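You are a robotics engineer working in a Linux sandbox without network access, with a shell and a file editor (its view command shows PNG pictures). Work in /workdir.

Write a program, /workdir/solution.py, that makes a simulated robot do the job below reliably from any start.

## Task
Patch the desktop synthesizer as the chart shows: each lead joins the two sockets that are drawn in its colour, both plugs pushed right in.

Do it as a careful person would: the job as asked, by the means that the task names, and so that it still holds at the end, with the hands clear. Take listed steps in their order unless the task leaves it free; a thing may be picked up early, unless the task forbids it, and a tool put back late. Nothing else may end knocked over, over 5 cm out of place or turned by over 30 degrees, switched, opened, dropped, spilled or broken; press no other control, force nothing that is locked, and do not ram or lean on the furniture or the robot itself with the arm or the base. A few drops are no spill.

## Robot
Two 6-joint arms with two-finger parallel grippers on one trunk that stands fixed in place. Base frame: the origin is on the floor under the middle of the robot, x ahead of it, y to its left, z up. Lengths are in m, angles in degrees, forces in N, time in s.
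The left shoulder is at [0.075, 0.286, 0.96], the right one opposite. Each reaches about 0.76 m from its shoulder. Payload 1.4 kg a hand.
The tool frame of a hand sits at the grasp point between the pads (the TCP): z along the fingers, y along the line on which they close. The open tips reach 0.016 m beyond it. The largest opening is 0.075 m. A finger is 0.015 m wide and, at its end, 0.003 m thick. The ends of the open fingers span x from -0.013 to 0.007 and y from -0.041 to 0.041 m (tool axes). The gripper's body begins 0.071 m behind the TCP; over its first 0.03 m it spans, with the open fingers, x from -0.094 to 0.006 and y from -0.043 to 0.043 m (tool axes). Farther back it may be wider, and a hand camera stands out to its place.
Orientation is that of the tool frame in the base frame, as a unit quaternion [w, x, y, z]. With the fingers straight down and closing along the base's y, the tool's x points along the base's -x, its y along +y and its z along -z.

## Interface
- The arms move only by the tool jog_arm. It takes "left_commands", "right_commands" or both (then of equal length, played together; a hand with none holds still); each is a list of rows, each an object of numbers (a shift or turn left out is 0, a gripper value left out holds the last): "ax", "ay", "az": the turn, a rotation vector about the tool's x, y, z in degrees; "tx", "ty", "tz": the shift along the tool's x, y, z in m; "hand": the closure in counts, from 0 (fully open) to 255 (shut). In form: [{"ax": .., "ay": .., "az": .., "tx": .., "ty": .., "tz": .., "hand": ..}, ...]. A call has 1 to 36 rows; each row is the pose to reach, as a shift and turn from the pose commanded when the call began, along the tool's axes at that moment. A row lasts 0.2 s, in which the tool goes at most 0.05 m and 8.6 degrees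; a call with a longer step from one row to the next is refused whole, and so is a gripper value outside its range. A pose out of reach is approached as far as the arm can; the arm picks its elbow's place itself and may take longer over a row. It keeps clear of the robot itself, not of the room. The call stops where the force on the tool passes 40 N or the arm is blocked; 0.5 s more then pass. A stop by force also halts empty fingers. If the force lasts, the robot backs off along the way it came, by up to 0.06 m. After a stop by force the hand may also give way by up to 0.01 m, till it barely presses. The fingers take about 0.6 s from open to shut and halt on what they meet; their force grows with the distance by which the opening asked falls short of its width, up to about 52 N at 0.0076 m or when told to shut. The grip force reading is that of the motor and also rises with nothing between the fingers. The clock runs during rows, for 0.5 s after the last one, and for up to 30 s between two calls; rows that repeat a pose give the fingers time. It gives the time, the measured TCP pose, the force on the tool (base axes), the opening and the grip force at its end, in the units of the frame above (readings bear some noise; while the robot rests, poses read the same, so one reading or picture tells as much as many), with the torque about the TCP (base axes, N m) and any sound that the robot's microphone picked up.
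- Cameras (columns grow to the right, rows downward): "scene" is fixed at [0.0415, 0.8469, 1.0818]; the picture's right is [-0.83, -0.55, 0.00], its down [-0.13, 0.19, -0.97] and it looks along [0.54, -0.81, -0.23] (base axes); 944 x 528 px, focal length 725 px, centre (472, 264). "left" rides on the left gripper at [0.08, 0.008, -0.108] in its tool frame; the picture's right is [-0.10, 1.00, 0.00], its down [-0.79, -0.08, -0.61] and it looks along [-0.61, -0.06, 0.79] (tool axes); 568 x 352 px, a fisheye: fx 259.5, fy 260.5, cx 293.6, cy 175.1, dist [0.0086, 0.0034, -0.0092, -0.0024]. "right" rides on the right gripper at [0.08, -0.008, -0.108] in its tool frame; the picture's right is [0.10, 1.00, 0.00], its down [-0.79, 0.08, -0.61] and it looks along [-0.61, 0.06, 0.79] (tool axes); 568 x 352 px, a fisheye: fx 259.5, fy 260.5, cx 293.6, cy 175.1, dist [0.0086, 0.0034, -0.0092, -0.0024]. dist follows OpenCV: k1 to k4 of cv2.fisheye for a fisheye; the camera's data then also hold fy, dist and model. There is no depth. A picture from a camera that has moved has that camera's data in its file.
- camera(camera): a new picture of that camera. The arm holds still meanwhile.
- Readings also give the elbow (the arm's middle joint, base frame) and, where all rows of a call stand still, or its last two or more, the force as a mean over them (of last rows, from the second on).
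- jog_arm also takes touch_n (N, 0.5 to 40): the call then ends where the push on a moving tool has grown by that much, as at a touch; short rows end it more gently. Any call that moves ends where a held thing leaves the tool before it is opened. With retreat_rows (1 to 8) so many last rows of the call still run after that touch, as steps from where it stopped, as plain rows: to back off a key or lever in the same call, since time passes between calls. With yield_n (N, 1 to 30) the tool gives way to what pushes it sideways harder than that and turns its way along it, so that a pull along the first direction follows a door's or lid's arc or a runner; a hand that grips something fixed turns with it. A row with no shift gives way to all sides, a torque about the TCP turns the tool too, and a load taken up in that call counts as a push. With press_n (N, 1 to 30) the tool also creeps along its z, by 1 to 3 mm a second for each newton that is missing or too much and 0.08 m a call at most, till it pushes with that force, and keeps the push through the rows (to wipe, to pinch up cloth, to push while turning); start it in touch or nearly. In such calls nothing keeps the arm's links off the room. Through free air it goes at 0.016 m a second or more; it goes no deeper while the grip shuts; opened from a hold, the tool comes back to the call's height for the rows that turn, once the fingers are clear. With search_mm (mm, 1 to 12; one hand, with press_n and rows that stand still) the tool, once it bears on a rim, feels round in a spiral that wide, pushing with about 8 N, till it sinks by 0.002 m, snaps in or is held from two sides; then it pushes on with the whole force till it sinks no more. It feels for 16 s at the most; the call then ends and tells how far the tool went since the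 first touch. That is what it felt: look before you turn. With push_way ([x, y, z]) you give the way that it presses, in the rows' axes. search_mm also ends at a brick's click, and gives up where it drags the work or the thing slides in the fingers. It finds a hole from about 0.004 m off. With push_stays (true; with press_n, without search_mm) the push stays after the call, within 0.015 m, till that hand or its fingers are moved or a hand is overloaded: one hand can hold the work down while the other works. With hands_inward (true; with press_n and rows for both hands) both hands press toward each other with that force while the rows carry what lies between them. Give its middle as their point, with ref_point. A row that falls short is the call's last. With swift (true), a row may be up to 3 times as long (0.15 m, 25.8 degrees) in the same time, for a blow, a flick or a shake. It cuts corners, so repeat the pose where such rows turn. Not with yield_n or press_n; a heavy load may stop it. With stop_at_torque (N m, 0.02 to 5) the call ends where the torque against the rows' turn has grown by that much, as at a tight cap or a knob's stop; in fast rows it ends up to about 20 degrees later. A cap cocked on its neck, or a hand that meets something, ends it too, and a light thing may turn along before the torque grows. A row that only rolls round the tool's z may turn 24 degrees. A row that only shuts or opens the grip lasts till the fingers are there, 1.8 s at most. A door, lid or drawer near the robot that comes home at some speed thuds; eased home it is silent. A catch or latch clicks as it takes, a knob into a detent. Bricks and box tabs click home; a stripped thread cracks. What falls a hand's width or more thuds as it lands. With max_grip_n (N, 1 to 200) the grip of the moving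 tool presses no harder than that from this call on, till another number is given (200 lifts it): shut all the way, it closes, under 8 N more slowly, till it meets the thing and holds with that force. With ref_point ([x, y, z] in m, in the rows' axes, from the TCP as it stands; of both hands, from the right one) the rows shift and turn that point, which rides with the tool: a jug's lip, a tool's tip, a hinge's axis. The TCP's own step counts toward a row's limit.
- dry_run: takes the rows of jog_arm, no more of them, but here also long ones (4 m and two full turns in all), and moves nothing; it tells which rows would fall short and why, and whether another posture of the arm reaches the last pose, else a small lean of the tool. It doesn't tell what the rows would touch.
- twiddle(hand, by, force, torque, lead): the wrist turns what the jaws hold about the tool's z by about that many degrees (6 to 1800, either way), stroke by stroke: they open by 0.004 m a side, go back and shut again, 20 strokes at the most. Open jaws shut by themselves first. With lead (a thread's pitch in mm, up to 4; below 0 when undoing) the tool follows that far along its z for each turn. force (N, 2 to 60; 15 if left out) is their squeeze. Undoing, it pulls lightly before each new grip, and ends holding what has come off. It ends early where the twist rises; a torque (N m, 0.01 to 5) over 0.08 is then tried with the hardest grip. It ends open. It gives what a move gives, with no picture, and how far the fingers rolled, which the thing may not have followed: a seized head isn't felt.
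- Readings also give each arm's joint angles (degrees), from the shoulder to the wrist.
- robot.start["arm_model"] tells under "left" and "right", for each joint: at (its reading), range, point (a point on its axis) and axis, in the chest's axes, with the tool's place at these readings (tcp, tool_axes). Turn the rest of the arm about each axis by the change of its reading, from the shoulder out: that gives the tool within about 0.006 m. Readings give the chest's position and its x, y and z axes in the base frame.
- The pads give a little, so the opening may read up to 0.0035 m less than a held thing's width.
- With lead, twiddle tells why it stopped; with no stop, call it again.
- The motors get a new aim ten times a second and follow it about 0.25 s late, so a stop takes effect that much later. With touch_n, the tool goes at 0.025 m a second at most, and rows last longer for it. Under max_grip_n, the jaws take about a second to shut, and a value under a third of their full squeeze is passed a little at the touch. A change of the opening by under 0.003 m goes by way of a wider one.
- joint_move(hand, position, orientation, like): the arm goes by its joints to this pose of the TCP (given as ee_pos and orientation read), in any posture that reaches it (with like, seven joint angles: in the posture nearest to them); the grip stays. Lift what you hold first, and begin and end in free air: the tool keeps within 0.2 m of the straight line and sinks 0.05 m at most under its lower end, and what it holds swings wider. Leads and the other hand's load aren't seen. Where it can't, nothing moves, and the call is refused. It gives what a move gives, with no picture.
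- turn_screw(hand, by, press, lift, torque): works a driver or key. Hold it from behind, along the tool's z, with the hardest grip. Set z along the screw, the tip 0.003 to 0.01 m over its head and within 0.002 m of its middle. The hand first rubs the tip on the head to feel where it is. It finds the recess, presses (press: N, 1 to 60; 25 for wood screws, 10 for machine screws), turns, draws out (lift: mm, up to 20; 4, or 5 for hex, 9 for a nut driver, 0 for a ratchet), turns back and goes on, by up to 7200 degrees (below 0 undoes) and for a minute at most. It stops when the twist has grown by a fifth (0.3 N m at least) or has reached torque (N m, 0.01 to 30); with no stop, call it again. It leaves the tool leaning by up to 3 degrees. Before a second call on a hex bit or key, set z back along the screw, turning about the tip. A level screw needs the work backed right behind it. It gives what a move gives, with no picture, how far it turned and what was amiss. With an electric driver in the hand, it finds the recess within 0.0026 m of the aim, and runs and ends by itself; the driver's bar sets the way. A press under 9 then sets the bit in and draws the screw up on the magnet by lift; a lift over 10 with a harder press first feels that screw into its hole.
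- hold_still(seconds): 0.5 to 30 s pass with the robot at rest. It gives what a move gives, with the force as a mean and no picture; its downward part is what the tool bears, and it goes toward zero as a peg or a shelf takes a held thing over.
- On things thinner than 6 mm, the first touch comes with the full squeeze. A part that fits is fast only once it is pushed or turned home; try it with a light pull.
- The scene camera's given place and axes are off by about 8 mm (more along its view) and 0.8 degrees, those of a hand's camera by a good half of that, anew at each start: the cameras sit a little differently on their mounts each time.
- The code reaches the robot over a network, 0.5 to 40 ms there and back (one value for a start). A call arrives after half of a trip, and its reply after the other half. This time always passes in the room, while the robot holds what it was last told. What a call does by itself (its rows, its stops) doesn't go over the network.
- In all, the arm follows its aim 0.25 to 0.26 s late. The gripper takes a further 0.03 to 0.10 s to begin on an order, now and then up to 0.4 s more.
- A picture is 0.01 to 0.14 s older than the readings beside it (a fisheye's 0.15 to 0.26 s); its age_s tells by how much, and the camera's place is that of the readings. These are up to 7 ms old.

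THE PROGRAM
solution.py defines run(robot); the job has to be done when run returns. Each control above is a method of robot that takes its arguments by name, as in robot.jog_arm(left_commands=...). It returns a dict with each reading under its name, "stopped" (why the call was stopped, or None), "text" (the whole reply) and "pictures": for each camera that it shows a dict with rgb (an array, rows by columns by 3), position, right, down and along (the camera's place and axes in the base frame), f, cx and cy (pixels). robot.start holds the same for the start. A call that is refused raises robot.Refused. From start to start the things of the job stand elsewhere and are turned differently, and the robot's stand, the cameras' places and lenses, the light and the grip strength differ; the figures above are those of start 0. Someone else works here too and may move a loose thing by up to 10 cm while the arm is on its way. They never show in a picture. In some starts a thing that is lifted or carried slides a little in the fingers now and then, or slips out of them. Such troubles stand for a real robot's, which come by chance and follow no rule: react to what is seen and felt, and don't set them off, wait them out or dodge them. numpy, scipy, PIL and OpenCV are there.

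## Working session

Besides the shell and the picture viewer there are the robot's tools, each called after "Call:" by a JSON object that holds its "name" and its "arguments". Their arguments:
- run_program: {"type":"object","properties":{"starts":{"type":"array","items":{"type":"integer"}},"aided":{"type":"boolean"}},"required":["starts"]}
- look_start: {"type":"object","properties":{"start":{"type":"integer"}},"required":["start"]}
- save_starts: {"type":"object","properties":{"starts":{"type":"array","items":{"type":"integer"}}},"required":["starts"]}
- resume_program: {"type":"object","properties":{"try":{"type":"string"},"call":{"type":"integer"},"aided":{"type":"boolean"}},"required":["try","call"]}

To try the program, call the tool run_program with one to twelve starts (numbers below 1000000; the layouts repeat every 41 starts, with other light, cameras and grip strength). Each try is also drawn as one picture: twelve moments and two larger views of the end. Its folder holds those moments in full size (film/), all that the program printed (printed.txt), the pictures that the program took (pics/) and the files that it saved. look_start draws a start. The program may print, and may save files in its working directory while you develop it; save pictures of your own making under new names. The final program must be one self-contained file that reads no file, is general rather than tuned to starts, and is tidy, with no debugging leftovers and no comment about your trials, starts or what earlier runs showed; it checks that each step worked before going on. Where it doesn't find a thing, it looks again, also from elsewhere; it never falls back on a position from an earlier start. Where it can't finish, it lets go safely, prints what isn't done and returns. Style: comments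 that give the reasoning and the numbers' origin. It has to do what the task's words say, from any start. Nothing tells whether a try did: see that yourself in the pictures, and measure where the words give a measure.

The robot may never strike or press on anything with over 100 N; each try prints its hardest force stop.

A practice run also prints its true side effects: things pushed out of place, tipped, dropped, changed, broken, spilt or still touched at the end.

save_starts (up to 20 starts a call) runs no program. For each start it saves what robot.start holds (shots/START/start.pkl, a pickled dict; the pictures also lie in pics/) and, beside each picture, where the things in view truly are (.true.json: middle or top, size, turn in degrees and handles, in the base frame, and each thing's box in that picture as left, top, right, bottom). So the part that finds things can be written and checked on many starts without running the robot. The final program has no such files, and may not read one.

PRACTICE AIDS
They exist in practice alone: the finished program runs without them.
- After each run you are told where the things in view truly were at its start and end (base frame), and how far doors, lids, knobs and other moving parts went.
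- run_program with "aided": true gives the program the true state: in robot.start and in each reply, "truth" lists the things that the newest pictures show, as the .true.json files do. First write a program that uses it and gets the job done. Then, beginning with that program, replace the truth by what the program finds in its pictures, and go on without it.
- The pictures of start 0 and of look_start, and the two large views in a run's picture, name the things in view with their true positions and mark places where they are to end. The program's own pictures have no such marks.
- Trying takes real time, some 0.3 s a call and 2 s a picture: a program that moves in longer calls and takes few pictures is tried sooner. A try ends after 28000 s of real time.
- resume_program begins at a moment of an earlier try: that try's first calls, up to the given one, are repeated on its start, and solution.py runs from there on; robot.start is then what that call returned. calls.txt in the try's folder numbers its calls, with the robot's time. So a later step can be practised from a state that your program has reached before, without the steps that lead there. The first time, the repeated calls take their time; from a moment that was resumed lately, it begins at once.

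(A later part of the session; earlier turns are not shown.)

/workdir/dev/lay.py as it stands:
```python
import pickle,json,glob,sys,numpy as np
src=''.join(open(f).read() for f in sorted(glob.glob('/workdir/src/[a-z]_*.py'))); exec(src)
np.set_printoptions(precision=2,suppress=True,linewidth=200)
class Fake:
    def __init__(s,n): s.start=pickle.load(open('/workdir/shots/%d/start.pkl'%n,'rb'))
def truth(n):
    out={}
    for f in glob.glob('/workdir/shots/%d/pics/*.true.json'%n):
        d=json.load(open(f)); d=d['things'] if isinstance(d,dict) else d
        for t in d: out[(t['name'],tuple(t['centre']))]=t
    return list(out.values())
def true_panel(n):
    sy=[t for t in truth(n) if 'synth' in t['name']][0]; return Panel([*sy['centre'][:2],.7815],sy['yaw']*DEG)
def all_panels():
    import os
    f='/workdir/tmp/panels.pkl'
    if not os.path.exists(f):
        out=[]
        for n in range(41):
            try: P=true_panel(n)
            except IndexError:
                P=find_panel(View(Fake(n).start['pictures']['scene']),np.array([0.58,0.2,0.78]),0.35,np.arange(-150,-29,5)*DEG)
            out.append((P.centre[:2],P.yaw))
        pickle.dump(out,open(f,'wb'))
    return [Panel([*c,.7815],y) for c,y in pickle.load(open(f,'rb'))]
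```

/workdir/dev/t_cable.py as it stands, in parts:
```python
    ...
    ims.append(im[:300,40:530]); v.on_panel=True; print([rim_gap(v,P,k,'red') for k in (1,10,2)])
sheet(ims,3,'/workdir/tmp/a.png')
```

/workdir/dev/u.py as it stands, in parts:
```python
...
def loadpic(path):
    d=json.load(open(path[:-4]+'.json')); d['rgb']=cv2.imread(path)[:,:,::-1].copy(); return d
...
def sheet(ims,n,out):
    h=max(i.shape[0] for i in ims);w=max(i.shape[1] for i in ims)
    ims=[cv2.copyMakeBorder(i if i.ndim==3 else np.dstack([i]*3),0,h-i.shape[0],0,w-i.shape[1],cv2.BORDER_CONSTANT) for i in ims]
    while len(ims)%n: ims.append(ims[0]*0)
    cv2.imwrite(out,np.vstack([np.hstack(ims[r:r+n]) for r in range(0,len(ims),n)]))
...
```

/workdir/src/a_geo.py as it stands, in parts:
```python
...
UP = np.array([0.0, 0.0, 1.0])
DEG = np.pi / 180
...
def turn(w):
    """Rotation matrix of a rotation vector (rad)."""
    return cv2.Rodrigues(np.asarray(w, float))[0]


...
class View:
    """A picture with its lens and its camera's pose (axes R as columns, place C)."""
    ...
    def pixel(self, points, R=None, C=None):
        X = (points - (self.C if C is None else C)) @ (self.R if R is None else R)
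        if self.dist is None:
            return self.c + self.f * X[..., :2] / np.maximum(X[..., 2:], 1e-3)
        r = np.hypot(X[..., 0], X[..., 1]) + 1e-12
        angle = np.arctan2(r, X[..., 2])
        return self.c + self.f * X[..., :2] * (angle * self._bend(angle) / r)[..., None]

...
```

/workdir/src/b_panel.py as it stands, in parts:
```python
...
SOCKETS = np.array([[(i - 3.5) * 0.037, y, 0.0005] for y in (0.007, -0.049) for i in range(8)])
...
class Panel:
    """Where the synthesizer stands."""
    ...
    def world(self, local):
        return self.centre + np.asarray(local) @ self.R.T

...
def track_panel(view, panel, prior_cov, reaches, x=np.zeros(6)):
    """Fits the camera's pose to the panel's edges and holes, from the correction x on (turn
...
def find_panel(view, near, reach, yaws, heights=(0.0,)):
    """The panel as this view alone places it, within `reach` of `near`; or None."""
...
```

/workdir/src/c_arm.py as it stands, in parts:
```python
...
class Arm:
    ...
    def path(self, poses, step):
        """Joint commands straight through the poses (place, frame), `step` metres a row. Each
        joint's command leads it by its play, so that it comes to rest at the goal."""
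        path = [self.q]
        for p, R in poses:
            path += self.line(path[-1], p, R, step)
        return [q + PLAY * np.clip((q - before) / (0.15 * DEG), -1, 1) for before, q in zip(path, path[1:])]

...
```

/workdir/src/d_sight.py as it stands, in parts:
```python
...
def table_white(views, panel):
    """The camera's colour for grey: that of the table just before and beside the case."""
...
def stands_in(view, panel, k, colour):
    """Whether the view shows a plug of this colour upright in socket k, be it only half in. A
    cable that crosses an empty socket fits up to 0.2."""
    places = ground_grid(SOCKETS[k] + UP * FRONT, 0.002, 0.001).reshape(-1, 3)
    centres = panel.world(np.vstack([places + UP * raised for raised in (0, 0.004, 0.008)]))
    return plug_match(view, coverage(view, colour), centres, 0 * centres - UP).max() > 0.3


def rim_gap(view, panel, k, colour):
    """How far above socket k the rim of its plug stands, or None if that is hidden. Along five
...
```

Call:
{"name": "run_program", "arguments": {"starts": [100,101,102,103,104,105,106,107,108,109,110,111]}}

```text
start 100: the program ran to its end; ended at 1138 s after 819 calls; force stops 0; side effects: none; picture: runs/063_start100/film.png
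truly, at the start (base frame, m): red patch lead middle [0.432, -0.153, 0.743]; red patch plug middle [0.255, -0.13, 0.745], turned -93.0 degrees; red patch plug middle [0.608, -0.176, 0.745], turned 87.0 degrees; blue patch lead middle [0.445, -0.235, 0.743]; blue patch plug middle [0.267, -0.235, 0.745], turned -85.0 degrees; blue patch plug middle [0.623, -0.235, 0.745], turned 94.0 degrees; green patch lead middle [0.445, -0.26, 0.743]; green patch plug middle [0.267, -0.26, 0.745], turned -84.0 degrees; green patch plug middle [0.623, -0.26, 0.745], turned 94.0 degrees; yellow patch lead middle [0.445, -0.285, 0.743]; yellow patch plug middle [0.267, -0.285, 0.745], turned -84.0 degrees; yellow patch plug middle [0.623, -0.285, 0.745], turned 95.0 degrees; purple patch lead middle [0.445, -0.31, 0.743]; purple patch plug middle [0.267, -0.31, 0.745], turned -84.0 degrees; purple patch plug middle [0.623, -0.31, 0.745], turned 95.0 degrees; desktop synthesizer middle [0.441, 0.276, 0.767], turned -98.0 degrees
truly, at the end (base frame, m): red patch lead middle [0.464, 0.361, 0.815]; red patch plug middle [0.462, 0.366, 0.794], turned -6.0 degrees; red patch plug middle [0.401, 0.338, 0.794], turned -176.0 degrees; blue patch lead middle [0.444, 0.169, 0.815]; blue patch plug middle [0.436, 0.183, 0.794], turned -97.0 degrees; blue patch plug middle [0.386, 0.228, 0.794], turned 79.0 degrees; green patch lead middle [0.451, 0.247, 0.823]; green patch plug middle [0.447, 0.256, 0.794], turned -96.0 degrees; green patch plug middle [0.396, 0.301, 0.794], turned 169.0 degrees; yellow patch lead middle [0.455, 0.19, 0.832]; yellow patch plug middle [0.381, 0.191, 0.794], turned -28.0 degrees; yellow patch plug middle [0.441, 0.22, 0.794], turned 36.0 degrees; purple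 patch lead middle [0.492, 0.399, 0.827]; purple patch plug middle [0.412, 0.411, 0.794], turned -136.0 degrees; purple patch plug middle [0.467, 0.403, 0.794], turned -9.0 degrees; desktop synthesizer middle [0.441, 0.276, 0.767], turned -98.0 degrees
Done: all five leads are patched as the chart shows.

start 101: the program ran to its end; ended at 1036 s after 756 calls; force stops 0; side effects: none; picture: runs/063_start101/film.png
truly, at the start (base frame, m): red patch lead middle [0.416, 0.026, 0.743]; red patch plug middle [0.239, 0.015, 0.745], turned -82.0 degrees; red patch plug middle [0.594, 0.037, 0.745], turned 98.0 degrees; blue patch lead middle [0.44, -0.057, 0.743]; blue patch plug middle [0.264, -0.035, 0.745], turned -93.0 degrees; blue patch plug middle [0.617, -0.08, 0.745], turned 87.0 degrees; green patch lead middle [0.445, -0.11, 0.743]; green patch plug middle [0.267, -0.11, 0.745], turned -84.0 degrees; green patch plug middle [0.623, -0.11, 0.745], turned 94.0 degrees; yellow patch lead middle [0.445, -0.135, 0.743]; yellow patch plug middle [0.267, -0.135, 0.745], turned -84.0 degrees; yellow patch plug middle [0.623, -0.135, 0.745], turned 95.0 degrees; purple patch lead middle [0.445, -0.16, 0.743]; purple patch plug middle [0.267, -0.16, 0.745], turned -84.0 degrees; purple patch plug middle [0.623, -0.16, 0.745], turned 95.0 degrees; desktop synthesizer middle [0.453, 0.337, 0.767], turned -102.0 degrees
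truly, at the end (base frame, m): red patch lead middle [0.461, 0.39, 0.815]; red patch plug middle [0.481, 0.426, 0.794], turned -7.0 degrees; red patch plug middle [0.418, 0.402, 0.794], turned 123.0 degrees; blue patch lead middle [0.448, 0.231, 0.812]; blue patch plug middle [0.441, 0.245, 0.794], turned -13.0 degrees; blue patch plug middle [0.394, 0.293, 0.794], turned 54.0 degrees; green patch lead middle [0.461, 0.31, 0.838]; green patch plug middle [0.457, 0.318, 0.794], turned -13.0 degrees; green patch plug middle [0.41, 0.366, 0.794], turned 72.0 degrees; yellow patch lead middle [0.421, 0.27, 0.821]; yellow patch plug middle [0.386, 0.257, 0.794], turned -103.0 degrees; yellow patch plug middle [0.449, 0.281, 0.794], turned -104.0 degrees; purple patch lead middle [0.51, 0.451, 0.827]; purple patch plug middle [0.489, 0.462, 0.794], turned -57.0 degrees; purple patch plug middle [0.434, 0.474, 0.794], turned -97.0 degrees; desktop synthesizer middle [0.453, 0.337, 0.767], turned -102.0 degrees
Done: all five leads are patched as the chart shows.

start 102: the program ran to its end; ended at 1219 s after 898 calls; force stops 0; side effects: none; picture: runs/063_start102/film.png
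truly, at the start (base frame, m): red patch lead middle [0.444, -0.063, 0.743]; red patch plug middle [0.266, -0.059, 0.745], turned -87.0 degrees; red patch plug middle [0.622, -0.067, 0.745], turned 93.0 degrees; blue patch lead middle [0.418, -0.137, 0.743]; blue patch plug middle [0.24, -0.134, 0.745], turned -86.0 degrees; blue patch plug middle [0.596, -0.14, 0.745], turned 93.0 degrees; green patch lead middle [0.445, -0.21, 0.743]; green patch plug middle [0.267, -0.21, 0.745], turned -84.0 degrees; green patch plug middle [0.623, -0.21, 0.745], turned 94.0 degrees; yellow patch lead middle [0.445, -0.235, 0.743]; yellow patch plug middle [0.267, -0.235, 0.745], turned -84.0 degrees; yellow patch plug middle [0.623, -0.235, 0.745], turned 95.0 degrees; purple patch lead middle [0.445, -0.26, 0.743]; purple patch plug middle [0.267, -0.26, 0.745], turned -84.0 degrees; purple patch plug middle [0.623, -0.26, 0.745], turned 95.0 degrees; desktop synthesizer middle [0.438, 0.303, 0.767], turned -77.0 degrees
truly, at the end (base frame, m): red patch lead middle [0.438, 0.399, 0.829]; red patch plug middle [0.424, 0.395, 0.794], turned 13.0 degrees; red patch plug middle [0.378, 0.346, 0.794], turned -91.0 degrees; blue patch lead middle [0.482, 0.218, 0.817]; blue patch plug middle [0.466, 0.215, 0.794], turned 14.0 degrees; blue patch plug middle [0.403, 0.238, 0.794], turned 54.0 degrees; green patch lead middle [0.446, 0.288, 0.817]; green patch plug middle [0.45, 0.287, 0.794], turned 13.0 degrees; green patch plug middle [0.386, 0.31, 0.794], turned -177.0 degrees; yellow patch lead middle [0.481, 0.241, 0.835]; yellow patch plug middle [0.412, 0.202, 0.794], turned -29.0 degrees; yellow patch plug middle [0.458, 0.251, 0.794], turned 102.0 degrees; purple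 patch lead middle [0.433, 0.438, 0.821]; purple patch plug middle [0.415, 0.431, 0.794], turned 13.0 degrees; purple patch plug middle [0.361, 0.418, 0.794], turned -161.0 degrees; desktop synthesizer middle [0.437, 0.303, 0.767], turned -77.0 degrees
Done: all five leads are patched as the chart shows.

start 103: the program ran to its end; ended at 1154 s after 826 calls; force stops 0; side effects: none; picture: runs/063_start103/film.png
truly, at the start (base frame, m): red patch lead middle [0.507, -0.086, 0.743]; red patch plug middle [0.339, -0.146, 0.745], turned -66.0 degrees; red patch plug middle [0.674, -0.026, 0.745], turned 114.0 degrees; blue patch lead middle [0.545, -0.185, 0.743]; blue patch plug middle [0.367, -0.185, 0.745], turned -85.0 degrees; blue patch plug middle [0.723, -0.185, 0.745], turned 94.0 degrees; green patch lead middle [0.545, -0.21, 0.743]; green patch plug middle [0.367, -0.21, 0.745], turned -84.0 degrees; green patch plug middle [0.723, -0.21, 0.745], turned 94.0 degrees; yellow patch lead middle [0.545, -0.235, 0.743]; yellow patch plug middle [0.367, -0.235, 0.745], turned -84.0 degrees; yellow patch plug middle [0.723, -0.235, 0.745], turned 95.0 degrees; purple patch lead middle [0.545, -0.26, 0.743]; purple patch plug middle [0.367, -0.26, 0.745], turned -84.0 degrees; purple patch plug middle [0.723, -0.26, 0.745], turned 95.0 degrees; desktop synthesizer middle [0.538, 0.307, 0.767], turned -78.0 degrees
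truly, at the end (base frame, m): red patch lead middle [0.538, 0.349, 0.817]; red patch plug middle [0.526, 0.4, 0.794], turned -75.0 degrees; red patch plug middle [0.479, 0.352, 0.794], turned 105.0 degrees; blue patch lead middle [0.567, 0.2, 0.818]; blue patch plug middle [0.564, 0.219, 0.794], turned -77.0 degrees; blue patch plug middle [0.502, 0.243, 0.794], turned 144.0 degrees; green patch lead middle [0.554, 0.284, 0.83]; green patch plug middle [0.549, 0.291, 0.794], turned -78.0 degrees; green patch plug middle [0.486, 0.316, 0.794], turned 142.0 degrees; yellow patch lead middle [0.57, 0.256, 0.841]; yellow patch plug middle [0.509, 0.207, 0.794], turned -77.0 degrees; yellow patch plug middle [0.557, 0.255, 0.794], turned 100.0 degrees; purple patch lead middle [0.541, 0.441, 0.821]; purple patch plug middle [0.518, 0.436, 0.794], turned 10.0 degrees; purple patch plug middle [0.463, 0.424, 0.794], turned -119.0 degrees; desktop synthesizer middle [0.537, 0.308, 0.767], turned -78.0 degrees
Done: all five leads are patched as the chart shows.

start 104: the program ran to its end; ended at 1232 s after 871 calls; force stops 0; side effects: none; picture: runs/063_start104/film.png
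truly, at the start (base frame, m): red patch lead middle [0.469, -0.009, 0.743]; red patch plug middle [0.292, 0.006, 0.745], turned -90.0 degrees; red patch plug middle [0.647, -0.023, 0.745], turned 90.0 degrees; blue patch lead middle [0.495, -0.085, 0.743]; blue patch plug middle [0.317, -0.085, 0.745], turned -85.0 degrees; blue patch plug middle [0.673, -0.085, 0.745], turned 94.0 degrees; green patch lead middle [0.495, -0.11, 0.743]; green patch plug middle [0.317, -0.11, 0.745], turned -84.0 degrees; green patch plug middle [0.673, -0.11, 0.745], turned 94.0 degrees; yellow patch lead middle [0.495, -0.135, 0.743]; yellow patch plug middle [0.317, -0.135, 0.745], turned -84.0 degrees; yellow patch plug middle [0.673, -0.135, 0.745], turned 95.0 degrees; purple patch lead middle [0.495, -0.16, 0.743]; purple patch plug middle [0.317, -0.16, 0.745], turned -84.0 degrees; purple patch plug middle [0.673, -0.16, 0.745], turned 95.0 degrees; desktop synthesizer middle [0.48, 0.411, 0.767], turned -90.0 degrees
truly, at the end (base frame, m): red patch lead middle [0.481, 0.461, 0.815]; red patch plug middle [0.488, 0.503, 0.794], turned 6.0 degrees; red patch plug middle [0.432, 0.467, 0.794], turned 90.0 degrees; blue patch lead middle [0.507, 0.324, 0.819]; blue patch plug middle [0.487, 0.318, 0.794], turned 0.0 degrees; blue patch plug middle [0.431, 0.356, 0.794], turned 38.0 degrees; green patch lead middle [0.462, 0.394, 0.81]; green patch plug middle [0.487, 0.392, 0.797], turned 42.0 degrees; green patch plug middle [0.432, 0.43, 0.794], turned -140.0 degrees; yellow patch lead middle [0.481, 0.319, 0.816]; yellow patch plug middle [0.431, 0.319, 0.794], turned 45.0 degrees; yellow patch plug middle [0.487, 0.355, 0.794], turned 132.0 degrees; purple patch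 lead middle [0.511, 0.536, 0.825]; purple patch plug middle [0.489, 0.54, 0.794], turned -46.0 degrees; purple patch plug middle [0.433, 0.541, 0.794], turned -82.0 degrees; desktop synthesizer middle [0.48, 0.411, 0.767], turned -90.0 degrees
Done: all five leads are patched as the chart shows.

start 105: the program ran to its end; ended at 1131 s after 811 calls; force stops 0; side effects: none; picture: runs/063_start105/film.png
truly, at the start (base frame, m): red patch lead middle [0.519, -0.194, 0.743]; red patch plug middle [0.342, -0.203, 0.745], turned -82.0 degrees; red patch plug middle [0.697, -0.185, 0.745], turned 97.0 degrees; blue patch lead middle [0.513, -0.137, 0.743]; blue patch plug middle [0.338, -0.168, 0.745], turned -75.0 degrees; blue patch plug middle [0.688, -0.105, 0.745], turned 104.0 degrees; green patch lead middle [0.545, -0.26, 0.743]; green patch plug middle [0.367, -0.26, 0.745], turned -84.0 degrees; green patch plug middle [0.723, -0.26, 0.745], turned 94.0 degrees; yellow patch lead middle [0.545, -0.285, 0.743]; yellow patch plug middle [0.367, -0.285, 0.745], turned -84.0 degrees; yellow patch plug middle [0.723, -0.285, 0.745], turned 95.0 degrees; purple patch lead middle [0.545, -0.31, 0.743]; purple patch plug middle [0.367, -0.31, 0.745], turned -84.0 degrees; purple patch plug middle [0.723, -0.31, 0.745], turned 95.0 degrees; desktop synthesizer middle [0.526, 0.203, 0.767], turned -77.0 degrees
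truly, at the end (base frame, m): red patch lead middle [0.52, 0.249, 0.813]; red patch plug middle [0.513, 0.295, 0.794], turned 16.0 degrees; red patch plug middle [0.466, 0.247, 0.794], turned 104.0 degrees; blue patch lead middle [0.565, 0.108, 0.818]; blue patch plug middle [0.554, 0.114, 0.794], turned 12.0 degrees; blue patch plug middle [0.491, 0.138, 0.794], turned 101.0 degrees; green patch lead middle [0.535, 0.189, 0.811]; green patch plug middle [0.537, 0.187, 0.794], turned 10.0 degrees; green patch plug middle [0.475, 0.21, 0.794], turned -174.0 degrees; yellow patch lead middle [0.564, 0.152, 0.839]; yellow patch plug middle [0.499, 0.102, 0.794], turned -122.0 degrees; yellow patch plug middle [0.545, 0.15, 0.794], turned 145.0 degrees; purple patch lead middle [0.519, 0.353, 0.816]; purple patch plug middle [0.505, 0.331, 0.794], turned 55.0 degrees; purple patch plug middle [0.45, 0.319, 0.794], turned -115.0 degrees; desktop synthesizer middle [0.526, 0.203, 0.767], turned -77.0 degrees
Done: all five leads are patched as the chart shows.

start 106: the program ran to its end; ended at 1029 s after 763 calls; force stops 0; side effects: none; picture: runs/063_start106/film.png
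truly, at the start (base frame, m): red patch lead middle [0.475, -0.011, 0.743]; red patch plug middle [0.299, -0.036, 0.745], turned -77.0 degrees; red patch plug middle [0.651, 0.014, 0.745], turned 102.0 degrees; blue patch lead middle [0.471, -0.127, 0.743]; blue patch plug middle [0.293, -0.124, 0.745], turned -86.0 degrees; blue patch plug middle [0.649, -0.129, 0.745], turned 93.0 degrees; green patch lead middle [0.464, -0.083, 0.743]; green patch plug middle [0.286, -0.09, 0.745], turned -83.0 degrees; green patch plug middle [0.641, -0.076, 0.745], turned 96.0 degrees; yellow patch lead middle [0.495, -0.185, 0.743]; yellow patch plug middle [0.317, -0.185, 0.745], turned -84.0 degrees; yellow patch plug middle [0.673, -0.185, 0.745], turned 95.0 degrees; purple patch lead middle [0.495, -0.21, 0.743]; purple patch plug middle [0.317, -0.21, 0.745], turned -84.0 degrees; purple patch plug middle [0.673, -0.21, 0.745], turned 95.0 degrees; desktop synthesizer middle [0.502, 0.296, 0.767], turned -83.0 degrees
truly, at the end (base frame, m): red patch lead middle [0.509, 0.392, 0.821]; red patch plug middle [0.498, 0.389, 0.794], turned 8.0 degrees; red patch plug middle [0.447, 0.345, 0.794], turned -119.0 degrees; blue patch lead middle [0.525, 0.205, 0.817]; blue patch plug middle [0.522, 0.206, 0.794], turned 8.0 degrees; blue patch plug middle [0.461, 0.235, 0.794], turned 140.0 degrees; green patch lead middle [0.517, 0.274, 0.828]; green patch plug middle [0.513, 0.279, 0.794], turned 8.0 degrees; green patch plug middle [0.452, 0.309, 0.794], turned 138.0 degrees; yellow patch lead middle [0.537, 0.233, 0.841]; yellow patch plug middle [0.466, 0.198, 0.794], turned 7.0 degrees; yellow patch plug middle [0.517, 0.242, 0.794], turned 51.0 degrees; purple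 patch lead middle [0.466, 0.389, 0.823]; purple patch plug middle [0.493, 0.426, 0.794], turned -83.0 degrees; purple patch plug middle [0.438, 0.419, 0.794], turned 102.0 degrees; desktop synthesizer middle [0.502, 0.296, 0.767], turned -83.0 degrees
Done: all five leads are patched as the chart shows.

start 107: the program ran to its end; ended at 1131 s after 811 calls; force stops 0; side effects: none; picture: runs/063_start107/film.png
truly, at the start (base frame, m): red patch lead middle [0.56, 0.004, 0.743]; red patch plug middle [0.384, -0.023, 0.745], turned -76.0 degrees; red patch plug middle [0.736, 0.031, 0.745], turned 103.0 degrees; blue patch lead middle [0.59, -0.078, 0.743]; blue patch plug middle [0.412, -0.076, 0.745], turned -86.0 degrees; blue patch plug middle [0.768, -0.079, 0.745], turned 93.0 degrees; green patch lead middle [0.595, -0.16, 0.743]; green patch plug middle [0.417, -0.16, 0.745], turned -84.0 degrees; green patch plug middle [0.773, -0.16, 0.745], turned 94.0 degrees; yellow patch lead middle [0.595, -0.185, 0.743]; yellow patch plug middle [0.417, -0.185, 0.745], turned -84.0 degrees; yellow patch plug middle [0.773, -0.185, 0.745], turned 95.0 degrees; purple patch lead middle [0.595, -0.21, 0.743]; purple patch plug middle [0.417, -0.21, 0.745], turned -84.0 degrees; purple patch plug middle [0.773, -0.21, 0.745], turned 95.0 degrees; desktop synthesizer middle [0.558, 0.304, 0.767], turned -67.0 degrees
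truly, at the end (base frame, m): red patch lead middle [0.548, 0.353, 0.817]; red patch plug middle [0.53, 0.394, 0.794], turned 26.0 degrees; red patch plug middle [0.491, 0.338, 0.794], turned 111.0 degrees; blue patch lead middle [0.608, 0.218, 0.817]; blue patch plug middle [0.599, 0.222, 0.794], turned 21.0 degrees; blue patch plug middle [0.533, 0.236, 0.794], turned 154.0 degrees; green patch lead middle [0.579, 0.279, 0.832]; green patch plug middle [0.571, 0.291, 0.794], turned -20.0 degrees; green patch plug middle [0.505, 0.304, 0.794], turned 60.0 degrees; yellow patch lead middle [0.598, 0.254, 0.847]; yellow patch plug middle [0.547, 0.201, 0.794], turned -19.0 degrees; yellow patch plug middle [0.585, 0.257, 0.794], turned 66.0 degrees; purple patch lead middle [0.499, 0.384, 0.816]; purple patch plug middle [0.515, 0.428, 0.794], turned -30.0 degrees; purple patch plug middle [0.463, 0.407, 0.794], turned 72.0 degrees; desktop synthesizer middle [0.557, 0.305, 0.767], turned -68.0 degrees
Done: all five leads are patched as the chart shows.

start 108: the program ran to its end; ended at 1133 s after 807 calls; force stops 0; side effects: none; picture: runs/063_start108/film.png
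truly, at the start (base frame, m): red patch lead middle [0.488, -0.087, 0.743]; red patch plug middle [0.31, -0.094, 0.745], turned -83.0 degrees; red patch plug middle [0.666, -0.08, 0.745], turned 96.0 degrees; blue patch lead middle [0.495, -0.135, 0.743]; blue patch plug middle [0.317, -0.135, 0.745], turned -85.0 degrees; blue patch plug middle [0.673, -0.135, 0.745], turned 94.0 degrees; green patch lead middle [0.495, -0.16, 0.743]; green patch plug middle [0.317, -0.16, 0.745], turned -84.0 degrees; green patch plug middle [0.673, -0.16, 0.745], turned 94.0 degrees; yellow patch lead middle [0.495, -0.185, 0.743]; yellow patch plug middle [0.317, -0.185, 0.745], turned -84.0 degrees; yellow patch plug middle [0.673, -0.185, 0.745], turned 95.0 degrees; purple patch lead middle [0.495, -0.21, 0.743]; purple patch plug middle [0.317, -0.21, 0.745], turned -84.0 degrees; purple patch plug middle [0.673, -0.21, 0.745], turned 95.0 degrees; desktop synthesizer middle [0.51, 0.373, 0.767], turned -68.0 degrees
truly, at the end (base frame, m): red patch lead middle [0.494, 0.417, 0.815]; red patch plug middle [0.481, 0.462, 0.794], turned 26.0 degrees; red patch plug middle [0.444, 0.407, 0.794], turned 111.0 degrees; blue patch lead middle [0.524, 0.326, 0.811]; blue patch plug middle [0.552, 0.291, 0.794], turned 20.0 degrees; blue patch plug middle [0.486, 0.304, 0.794], turned -70.0 degrees; green patch lead middle [0.533, 0.36, 0.844]; green patch plug middle [0.524, 0.36, 0.794], turned -67.0 degrees; green patch plug middle [0.458, 0.372, 0.794], turned 151.0 degrees; yellow patch lead middle [0.565, 0.317, 0.828]; yellow patch plug middle [0.5, 0.27, 0.794], turned 23.0 degrees; yellow patch plug middle [0.538, 0.325, 0.794], turned 111.0 degrees; purple patch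 lead middle [0.491, 0.505, 0.825]; purple patch plug middle [0.467, 0.496, 0.794], turned 21.0 degrees; purple patch plug middle [0.415, 0.475, 0.794], turned -105.0 degrees; desktop synthesizer middle [0.509, 0.374, 0.767], turned -68.0 degrees
Done: all five leads are patched as the chart shows.

start 109: the program ran to its end; ended at 1135 s after 817 calls; force stops 0; side effects: none; picture: runs/063_start109/film.png
truly, at the start (base frame, m): red patch lead middle [0.482, -0.197, 0.743]; red patch plug middle [0.305, -0.177, 0.745], turned -92.0 degrees; red patch plug middle [0.659, -0.217, 0.745], turned 88.0 degrees; blue patch lead middle [0.462, -0.268, 0.743]; blue patch plug middle [0.284, -0.258, 0.745], turned -89.0 degrees; blue patch plug middle [0.64, -0.277, 0.745], turned 91.0 degrees; green patch lead middle [0.495, -0.31, 0.743]; green patch plug middle [0.317, -0.31, 0.745], turned -84.0 degrees; green patch plug middle [0.673, -0.31, 0.745], turned 94.0 degrees; yellow patch lead middle [0.495, -0.335, 0.743]; yellow patch plug middle [0.317, -0.335, 0.745], turned -84.0 degrees; yellow patch plug middle [0.673, -0.335, 0.745], turned 95.0 degrees; purple patch lead middle [0.495, -0.36, 0.743]; purple patch plug middle [0.317, -0.36, 0.745], turned -84.0 degrees; purple patch plug middle [0.673, -0.36, 0.745], turned 95.0 degrees; desktop synthesizer middle [0.538, 0.211, 0.767], turned -87.0 degrees
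truly, at the end (base frame, m): red patch lead middle [0.543, 0.251, 0.816]; red patch plug middle [0.541, 0.304, 0.794], turned -37.0 degrees; red patch plug middle [0.487, 0.265, 0.794], turned 52.0 degrees; blue patch lead middle [0.555, 0.104, 0.815]; blue patch plug middle [0.551, 0.12, 0.794], turned -41.0 degrees; blue patch plug middle [0.493, 0.154, 0.794], turned 90.0 degrees; green patch lead middle [0.55, 0.187, 0.834]; green patch plug middle [0.547, 0.194, 0.794], turned 4.0 degrees; green patch plug middle [0.489, 0.228, 0.794], turned 88.0 degrees; yellow patch lead middle [0.561, 0.121, 0.822]; yellow patch plug middle [0.495, 0.117, 0.794], turned 3.0 degrees; yellow patch plug middle [0.549, 0.157, 0.794], turned 93.0 degrees; purple patch lead middle [0.56, 0.335, 0.817]; purple patch plug middle [0.539, 0.341, 0.794], turned -87.0 degrees; purple patch plug middle [0.483, 0.338, 0.794], turned -81.0 degrees; desktop synthesizer middle [0.538, 0.212, 0.767], turned -87.0 degrees
Done: all five leads are patched as the chart shows.

start 110: the program ran to its end; ended at 1133 s after 839 calls; force stops 0; side effects: none; picture: runs/063_start110/film.png
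truly, at the start (base frame, m): red patch lead middle [0.437, -0.137, 0.743]; red patch plug middle [0.259, -0.14, 0.745], turned -84.0 degrees; red patch plug middle [0.615, -0.134, 0.745], turned 95.0 degrees; blue patch lead middle [0.421, -0.181, 0.743]; blue patch plug middle [0.243, -0.183, 0.745], turned -85.0 degrees; blue patch plug middle [0.599, -0.177, 0.745], turned 95.0 degrees; green patch lead middle [0.445, -0.21, 0.743]; green patch plug middle [0.267, -0.21, 0.745], turned -84.0 degrees; green patch plug middle [0.623, -0.21, 0.745], turned 94.0 degrees; yellow patch lead middle [0.445, -0.235, 0.743]; yellow patch plug middle [0.267, -0.235, 0.745], turned -84.0 degrees; yellow patch plug middle [0.623, -0.235, 0.745], turned 95.0 degrees; purple patch lead middle [0.412, -0.265, 0.743]; purple patch plug middle [0.234, -0.264, 0.745], turned -86.0 degrees; purple patch plug middle [0.59, -0.267, 0.745], turned 94.0 degrees; desktop synthesizer middle [0.461, 0.303, 0.767], turned -96.0 degrees
truly, at the end (base frame, m): red patch lead middle [0.486, 0.39, 0.817]; red patch plug middle [0.479, 0.395, 0.794], turned -6.0 degrees; red patch plug middle [0.419, 0.364, 0.794], turned -132.0 degrees; blue patch lead middle [0.479, 0.215, 0.829]; blue patch plug middle [0.46, 0.211, 0.794], turned -5.0 degrees; blue patch plug middle [0.408, 0.253, 0.794], turned 73.0 degrees; green patch lead middle [0.469, 0.278, 0.831]; green patch plug middle [0.467, 0.284, 0.794], turned -52.0 degrees; green patch plug middle [0.415, 0.327, 0.794], turned 58.0 degrees; yellow patch lead middle [0.485, 0.245, 0.836]; yellow patch plug middle [0.404, 0.216, 0.794], turned -11.0 degrees; yellow patch plug middle [0.463, 0.247, 0.794], turned 37.0 degrees; purple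 patch lead middle [0.466, 0.43, 0.825]; purple patch plug middle [0.426, 0.437, 0.794], turned 41.0 degrees; purple patch plug middle [0.482, 0.431, 0.794], turned 127.0 degrees; desktop synthesizer middle [0.461, 0.303, 0.767], turned -96.0 degrees
Done: all five leads are patched as the chart shows.

start 111: the program ran to its end; ended at 1279 s after 939 calls; force stops 0; side effects: none; picture: runs/063_start111/film.png
truly, at the start (base frame, m): red patch lead middle [0.485, -0.182, 0.744]; red patch plug middle [0.316, -0.127, 0.745], turned -98.0 degrees; red patch plug middle [0.655, -0.235, 0.745], turned 77.0 degrees; blue patch lead middle [0.492, -0.161, 0.743]; blue patch plug middle [0.316, -0.184, 0.745], turned -80.0 degrees; blue patch plug middle [0.669, -0.163, 0.745], turned 86.0 degrees; green patch lead middle [0.46, -0.297, 0.743]; green patch plug middle [0.283, -0.292, 0.745], turned -87.0 degrees; green patch plug middle [0.638, -0.303, 0.745], turned 91.0 degrees; yellow patch lead middle [0.495, -0.335, 0.743]; yellow patch plug middle [0.317, -0.335, 0.745], turned -84.0 degrees; yellow patch plug middle [0.673, -0.335, 0.745], turned 95.0 degrees; purple patch lead middle [0.495, -0.36, 0.743]; purple patch plug middle [0.317, -0.36, 0.745], turned -84.0 degrees; purple patch plug middle [0.673, -0.36, 0.745], turned 95.0 degrees; desktop synthesizer middle [0.547, 0.193, 0.767], turned -84.0 degrees
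truly, at the end (base frame, m): red patch lead middle [0.558, 0.285, 0.82]; red patch plug middle [0.545, 0.287, 0.794], turned 5.0 degrees; red patch plug middle [0.493, 0.244, 0.794], turned -120.0 degrees; blue patch lead middle [0.544, 0.149, 0.81]; blue patch plug middle [0.563, 0.103, 0.794], turned 6.0 degrees; blue patch plug middle [0.504, 0.134, 0.794], turned -178.0 degrees; green patch lead middle [0.516, 0.213, 0.812]; green patch plug middle [0.556, 0.176, 0.794], turned -87.0 degrees; green patch plug middle [0.496, 0.207, 0.794], turned 7.0 degrees; yellow patch lead middle [0.577, 0.134, 0.829]; yellow patch plug middle [0.508, 0.097, 0.794], turned -83.0 degrees; yellow patch plug middle [0.56, 0.139, 0.794], turned 94.0 degrees; purple patch lead middle [0.55, 0.345, 0.816]; purple patch plug middle [0.541, 0.323, 0.794], turned 3.0 degrees; purple patch plug middle [0.485, 0.318, 0.794], turned -169.0 degrees; desktop synthesizer middle [0.546, 0.194, 0.767], turned -84.0 degrees
Done: all five leads are patched as the chart shows.
```

```bash
cd /workdir; ls runs/063_start104 runs/063_start104/film; ls runs/063_start104/pics | wc -l; ls runs/063_start104/pics | grep png | tail -12; tail -30 runs/063_start104/calls.txt | cut -c1-150; grep -n -i "snap\|pop" runs/063_start104/calls.txt | cut -c1-160 | head -40; cat runs/063_start104/pics/$(ls runs/063_start104/pics | grep json | tail -1)
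```

```text
runs/063_start104:
calls.txt
film
film.png
pics
printed.txt
solution.py

runs/063_start104/film:
00_0s.png
01_45s.png
02_81s.png
03_131s.png
04_191s.png
05_271s.png
06_423s.png
07_597s.png
08_781s.png
09_916s.png
10_1072s.png
11_1232s.png
520
896_left.png
898_left.png
903_left.png
906_left.png
910_left.png
913_left.png
916_left.png
918_left.png
920_left.png
922_left.png
924_left.png
926_left.png
842 1188.4 s camera
843 1189.3 s jog_arm
844 1195.1 s jog_arm
845 1196.7 s jog_arm
846 1196.7 s camera
847 1197.7 s jog_arm
848 1198.8 s jog_arm
849 1198.9 s camera
850 1200.0 s jog_arm
851 1206.0 s jog_arm
852 1207.5 s jog_arm
853 1207.6 s camera
854 1208.5 s jog_arm
855 1209.7 s jog_arm
856 1209.7 s camera
857 1210.7 s jog_arm
858 1213.3 s jog_arm
859 1213.3 s camera
860 1215.5 s jog_arm
861 1215.5 s camera
862 1218.7 s jog_arm
863 1218.8 s camera
864 1221.7 s jog_arm
865 1221.8 s camera
866 1224.8 s jog_arm
867 1224.8 s camera
868 1227.8 s jog_arm
869 1227.8 s camera
870 1229.1 s jog_arm
871 1232.0 s jog_arm
{"position": [0.3208, 0.2528, 0.9447], "right": [-0.3982, 0.9161, 0.0468], "down": [0.481, 0.1651, 0.861], "along": [0.7811, 0.3654, -0.5063], "f": 259.5, "cx": 293.6, "cy": 175.1, "fy": 260.5, "dist": [0.0086, 0.0034, -0.0092, -0.0024], "model": "fisheye", "age_s": 0.202}
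```

View /workdir/runs/063_start104/film.png

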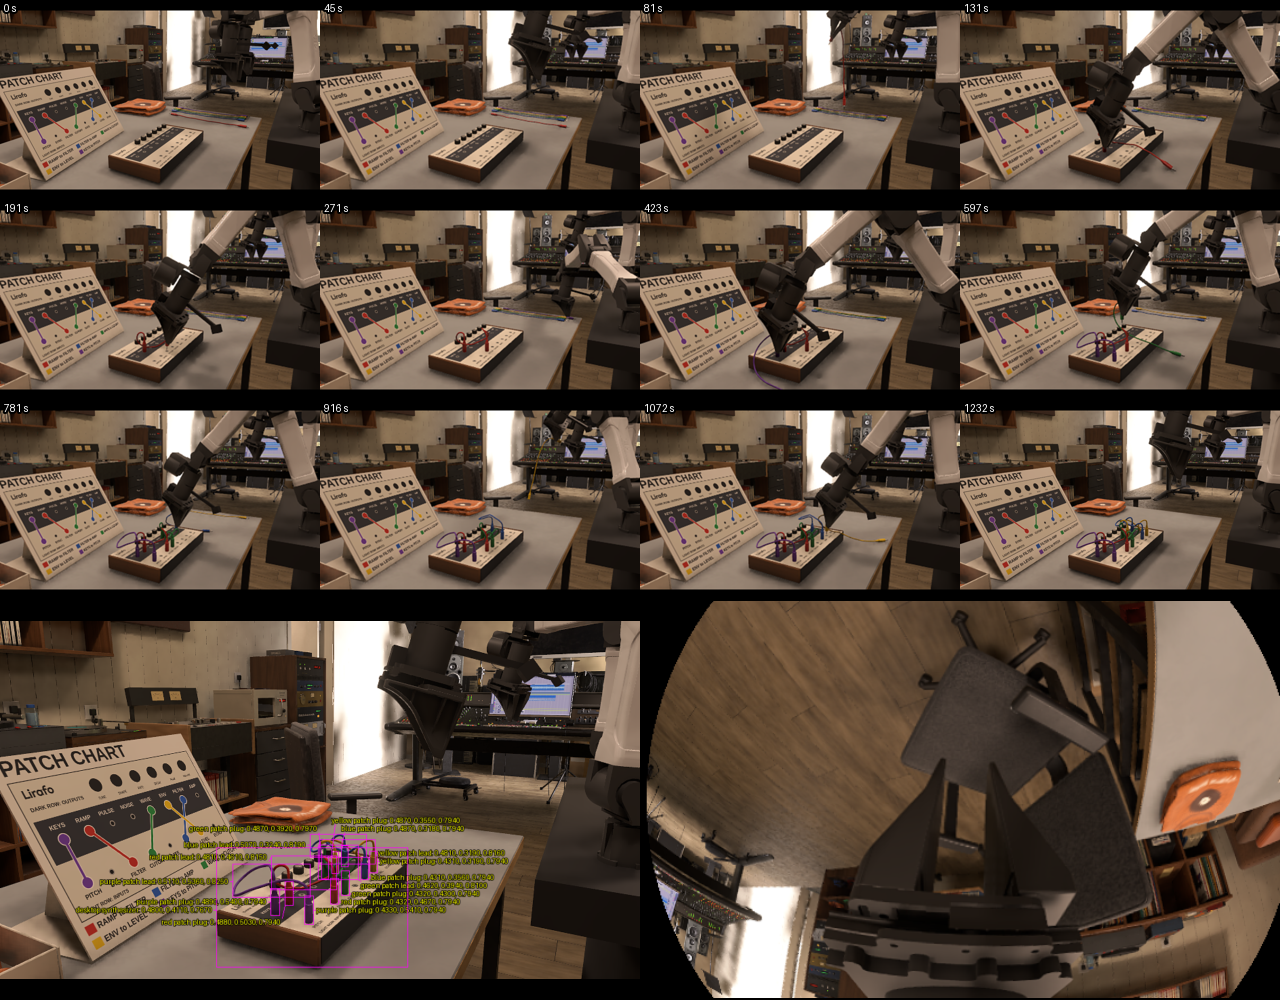

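```bash
cd /workdir/dev; cat > zu.py <<'E'
from lay import *
from u import loadpic, sheet
# zu.py RUN x y yaw socket colour scale pics...: unaided zoom; the view is registered on the true panel
d='/workdir/runs/'+sys.argv[1]; P=Panel([float(sys.argv[2]),float(sys.argv[3]),.7815],float(sys.argv[4])*DEG); k=int(sys.argv[5]); col=sys.argv[6]; z=float(sys.argv[7]); ims=[]
V=[]
for n in sys.argv[8:]:
    v=View(loadpic('%s/pics/%s_left.png'%(d,n))); s=find_panel(v,P.centre,.07,P.yaw+np.arange(-9,10,3)*DEG,np.arange(-.04,.041,.01))
    V.append((n,v,s))
for n,v,s in V:
    if s is None: print(n,'no panel'); s=P
    else:
        x,_,sh=track_panel(v,s,np.diag([2*DEG]*3+[.015]*3)**2,(9,4,2.5)); v.R,v.C=turn(x[:3])@v.R,v.C+x[3:]
    v.white=table_white([v],s); v.on_panel=True
    g=rim_gap(v,s,k,col); print(n,None if g is None else round(g*1e3,1),stands_in(v,s,k,col))
    c=v.pixel(s.world(SOCKETS[k]+UP*.008)); im=cv2.getRectSubPix(v.rgb[:,:,::-1].copy(),(80,80),tuple(map(float,c)))
    im=cv2.resize((255*(im/255.)**.6).astype(np.uint8),None,fx=z,fy=z,interpolation=cv2.INTER_CUBIC); cv2.putText(im,n,(4,16),0,.55,(0,255,255),1); ims.append(im)
sheet(ims,int(1300//(80*z)),'/workdir/tmp/a.png')
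E
python3 zu.py 063_start104 .48 .411 -90 4 green 3.2 918 920 922 924 926
```

```text
918 None True
920 no panel
920 None True
922 -1.4 True
924 -1.6 True
926 None False
```

View /workdir/tmp/a.png

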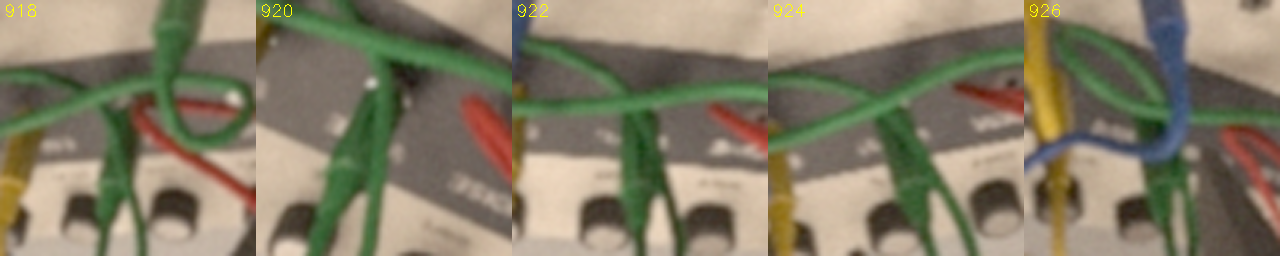

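```bash
cd /workdir/dev; cat > seq.py <<'E'
from lay import *
from u import loadpic, sheet
import os
# seq.py RUN first last scale ncols [x0 y0 x1 y1]: the left pictures of a run
d='/workdir/runs/'+sys.argv[1]; a,b=int(sys.argv[2]),int(sys.argv[3]); z=float(sys.argv[4]); box=list(map(int,sys.argv[6:])) or [0,0,568,352]; ims=[]
for f in sorted(glob.glob(d+'/pics/*_left.png')):
    n=int(os.path.basename(f).split('_')[0])
    if a<=n<=b:
        im=cv2.imread(f)[box[1]:box[3],box[0]:box[2]]; im=cv2.resize((255*(im/255.)**.6).astype(np.uint8),None,fx=z,fy=z,interpolation=cv2.INTER_CUBIC if z>1 else cv2.INTER_AREA); cv2.putText(im,str(n),(4,16),0,.55,(0,255,255),1); ims.append(im)
sheet(ims,int(sys.argv[5]),'/workdir/tmp/a.png'); print(len(ims))
E
python3 - <<'E'
import json,glob,os,numpy as np
for f in sorted(glob.glob('/workdir/runs/063_start104/pics/*_left.json')):
    n=int(os.path.basename(f).split('_')[0])
    if 380<n<600: print(n,np.round(json.load(open(f))['position'],2).tolist(),end='; ')
E
```

```text
381 [0.33, 0.55, 0.91]; 383 [0.32, 0.55, 0.9]; 385 [0.31, 0.56, 0.9]; 387 [0.31, 0.56, 0.89]; 391 [0.31, 0.56, 0.88]; 394 [0.31, 0.56, 0.88]; 399 [0.31, 0.56, 0.88]; 402 [0.31, 0.56, 0.88]; 405 [0.29, 0.56, 0.99]; 409 [0.23, -0.1, 0.92]; 412 [0.25, -0.1, 0.9]; 415 [0.24, -0.1, 0.86]; 420 [0.24, -0.1, 0.89]; 433 [0.31, 0.0, 0.94]; 436 [0.3, -0.01, 0.9]; 439 [0.3, -0.01, 0.89]; 444 [0.3, -0.01, 0.92]; 447 [0.42, 0.32, 0.91]; 450 [0.42, 0.32, 0.86]; 460 [0.42, 0.31, 0.9]; 462 [0.42, 0.32, 0.9]; 471 [0.36, 0.4, 0.93]; 473 [0.36, 0.4, 0.91]; 476 [0.35, 0.4, 0.89]; 478 [0.34, 0.4, 0.88]; 480 [0.36, 0.4, 0.88]; 482 [0.36, 0.4, 0.87]; 486 [0.36, 0.4, 0.86]; 489 [0.36, 0.4, 0.86]; 494 [0.36, 0.4, 0.86]; 497 [0.36, 0.4, 0.86]; 500 [0.33, 0.4, 0.96]; 502 [0.27, 0.33, 1.02]; 506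 [0.26, 0.33, 0.94]; 509 [0.26, 0.33, 0.91]; 512 [0.26, 0.33, 0.89]; 517 [0.26, 0.33, 0.92]; 519 [0.42, 0.32, 0.91]; 521 [0.42, 0.31, 0.86]; 532 [0.42, 0.31, 0.9]; 534 [0.42, 0.32, 0.9]; 537 [0.3, 0.44, 0.94]; 539 [0.3, 0.44, 0.91]; 542 [0.32, 0.44, 0.89]; 544 [0.31, 0.44, 0.88]; 546 [0.3, 0.44, 0.88]; 548 [0.3, 0.44, 0.88]; 550 [0.3, 0.44, 0.87]; 555 [0.3, 0.44, 0.86]; 558 [0.3, 0.44, 0.86]; 562 [0.3, 0.44, 0.86]; 565 [0.3, 0.44, 0.86]; 568 [0.27, 0.44, 0.96]; 572 [0.25, -0.08, 0.93]; 575 [0.25, -0.08, 0.89]; 578 [0.25, -0.08, 0.88]; 583 [0.26, -0.07, 0.9]; 587 [0.42, 0.32, 0.91]; 589 [0.42, 0.32, 0.86]; 599 [0.42, 0.31, 0.9]; 
```

```bash
cd /workdir/dev; python3 seq.py 063_start104 471 506 1.6 4 190 40 390 240; cp ../tmp/a.png ../tmp/b.png; python3 seq.py 063_start104 532 568 1.6 4 190 40 390 240
```

```text
13
14
```

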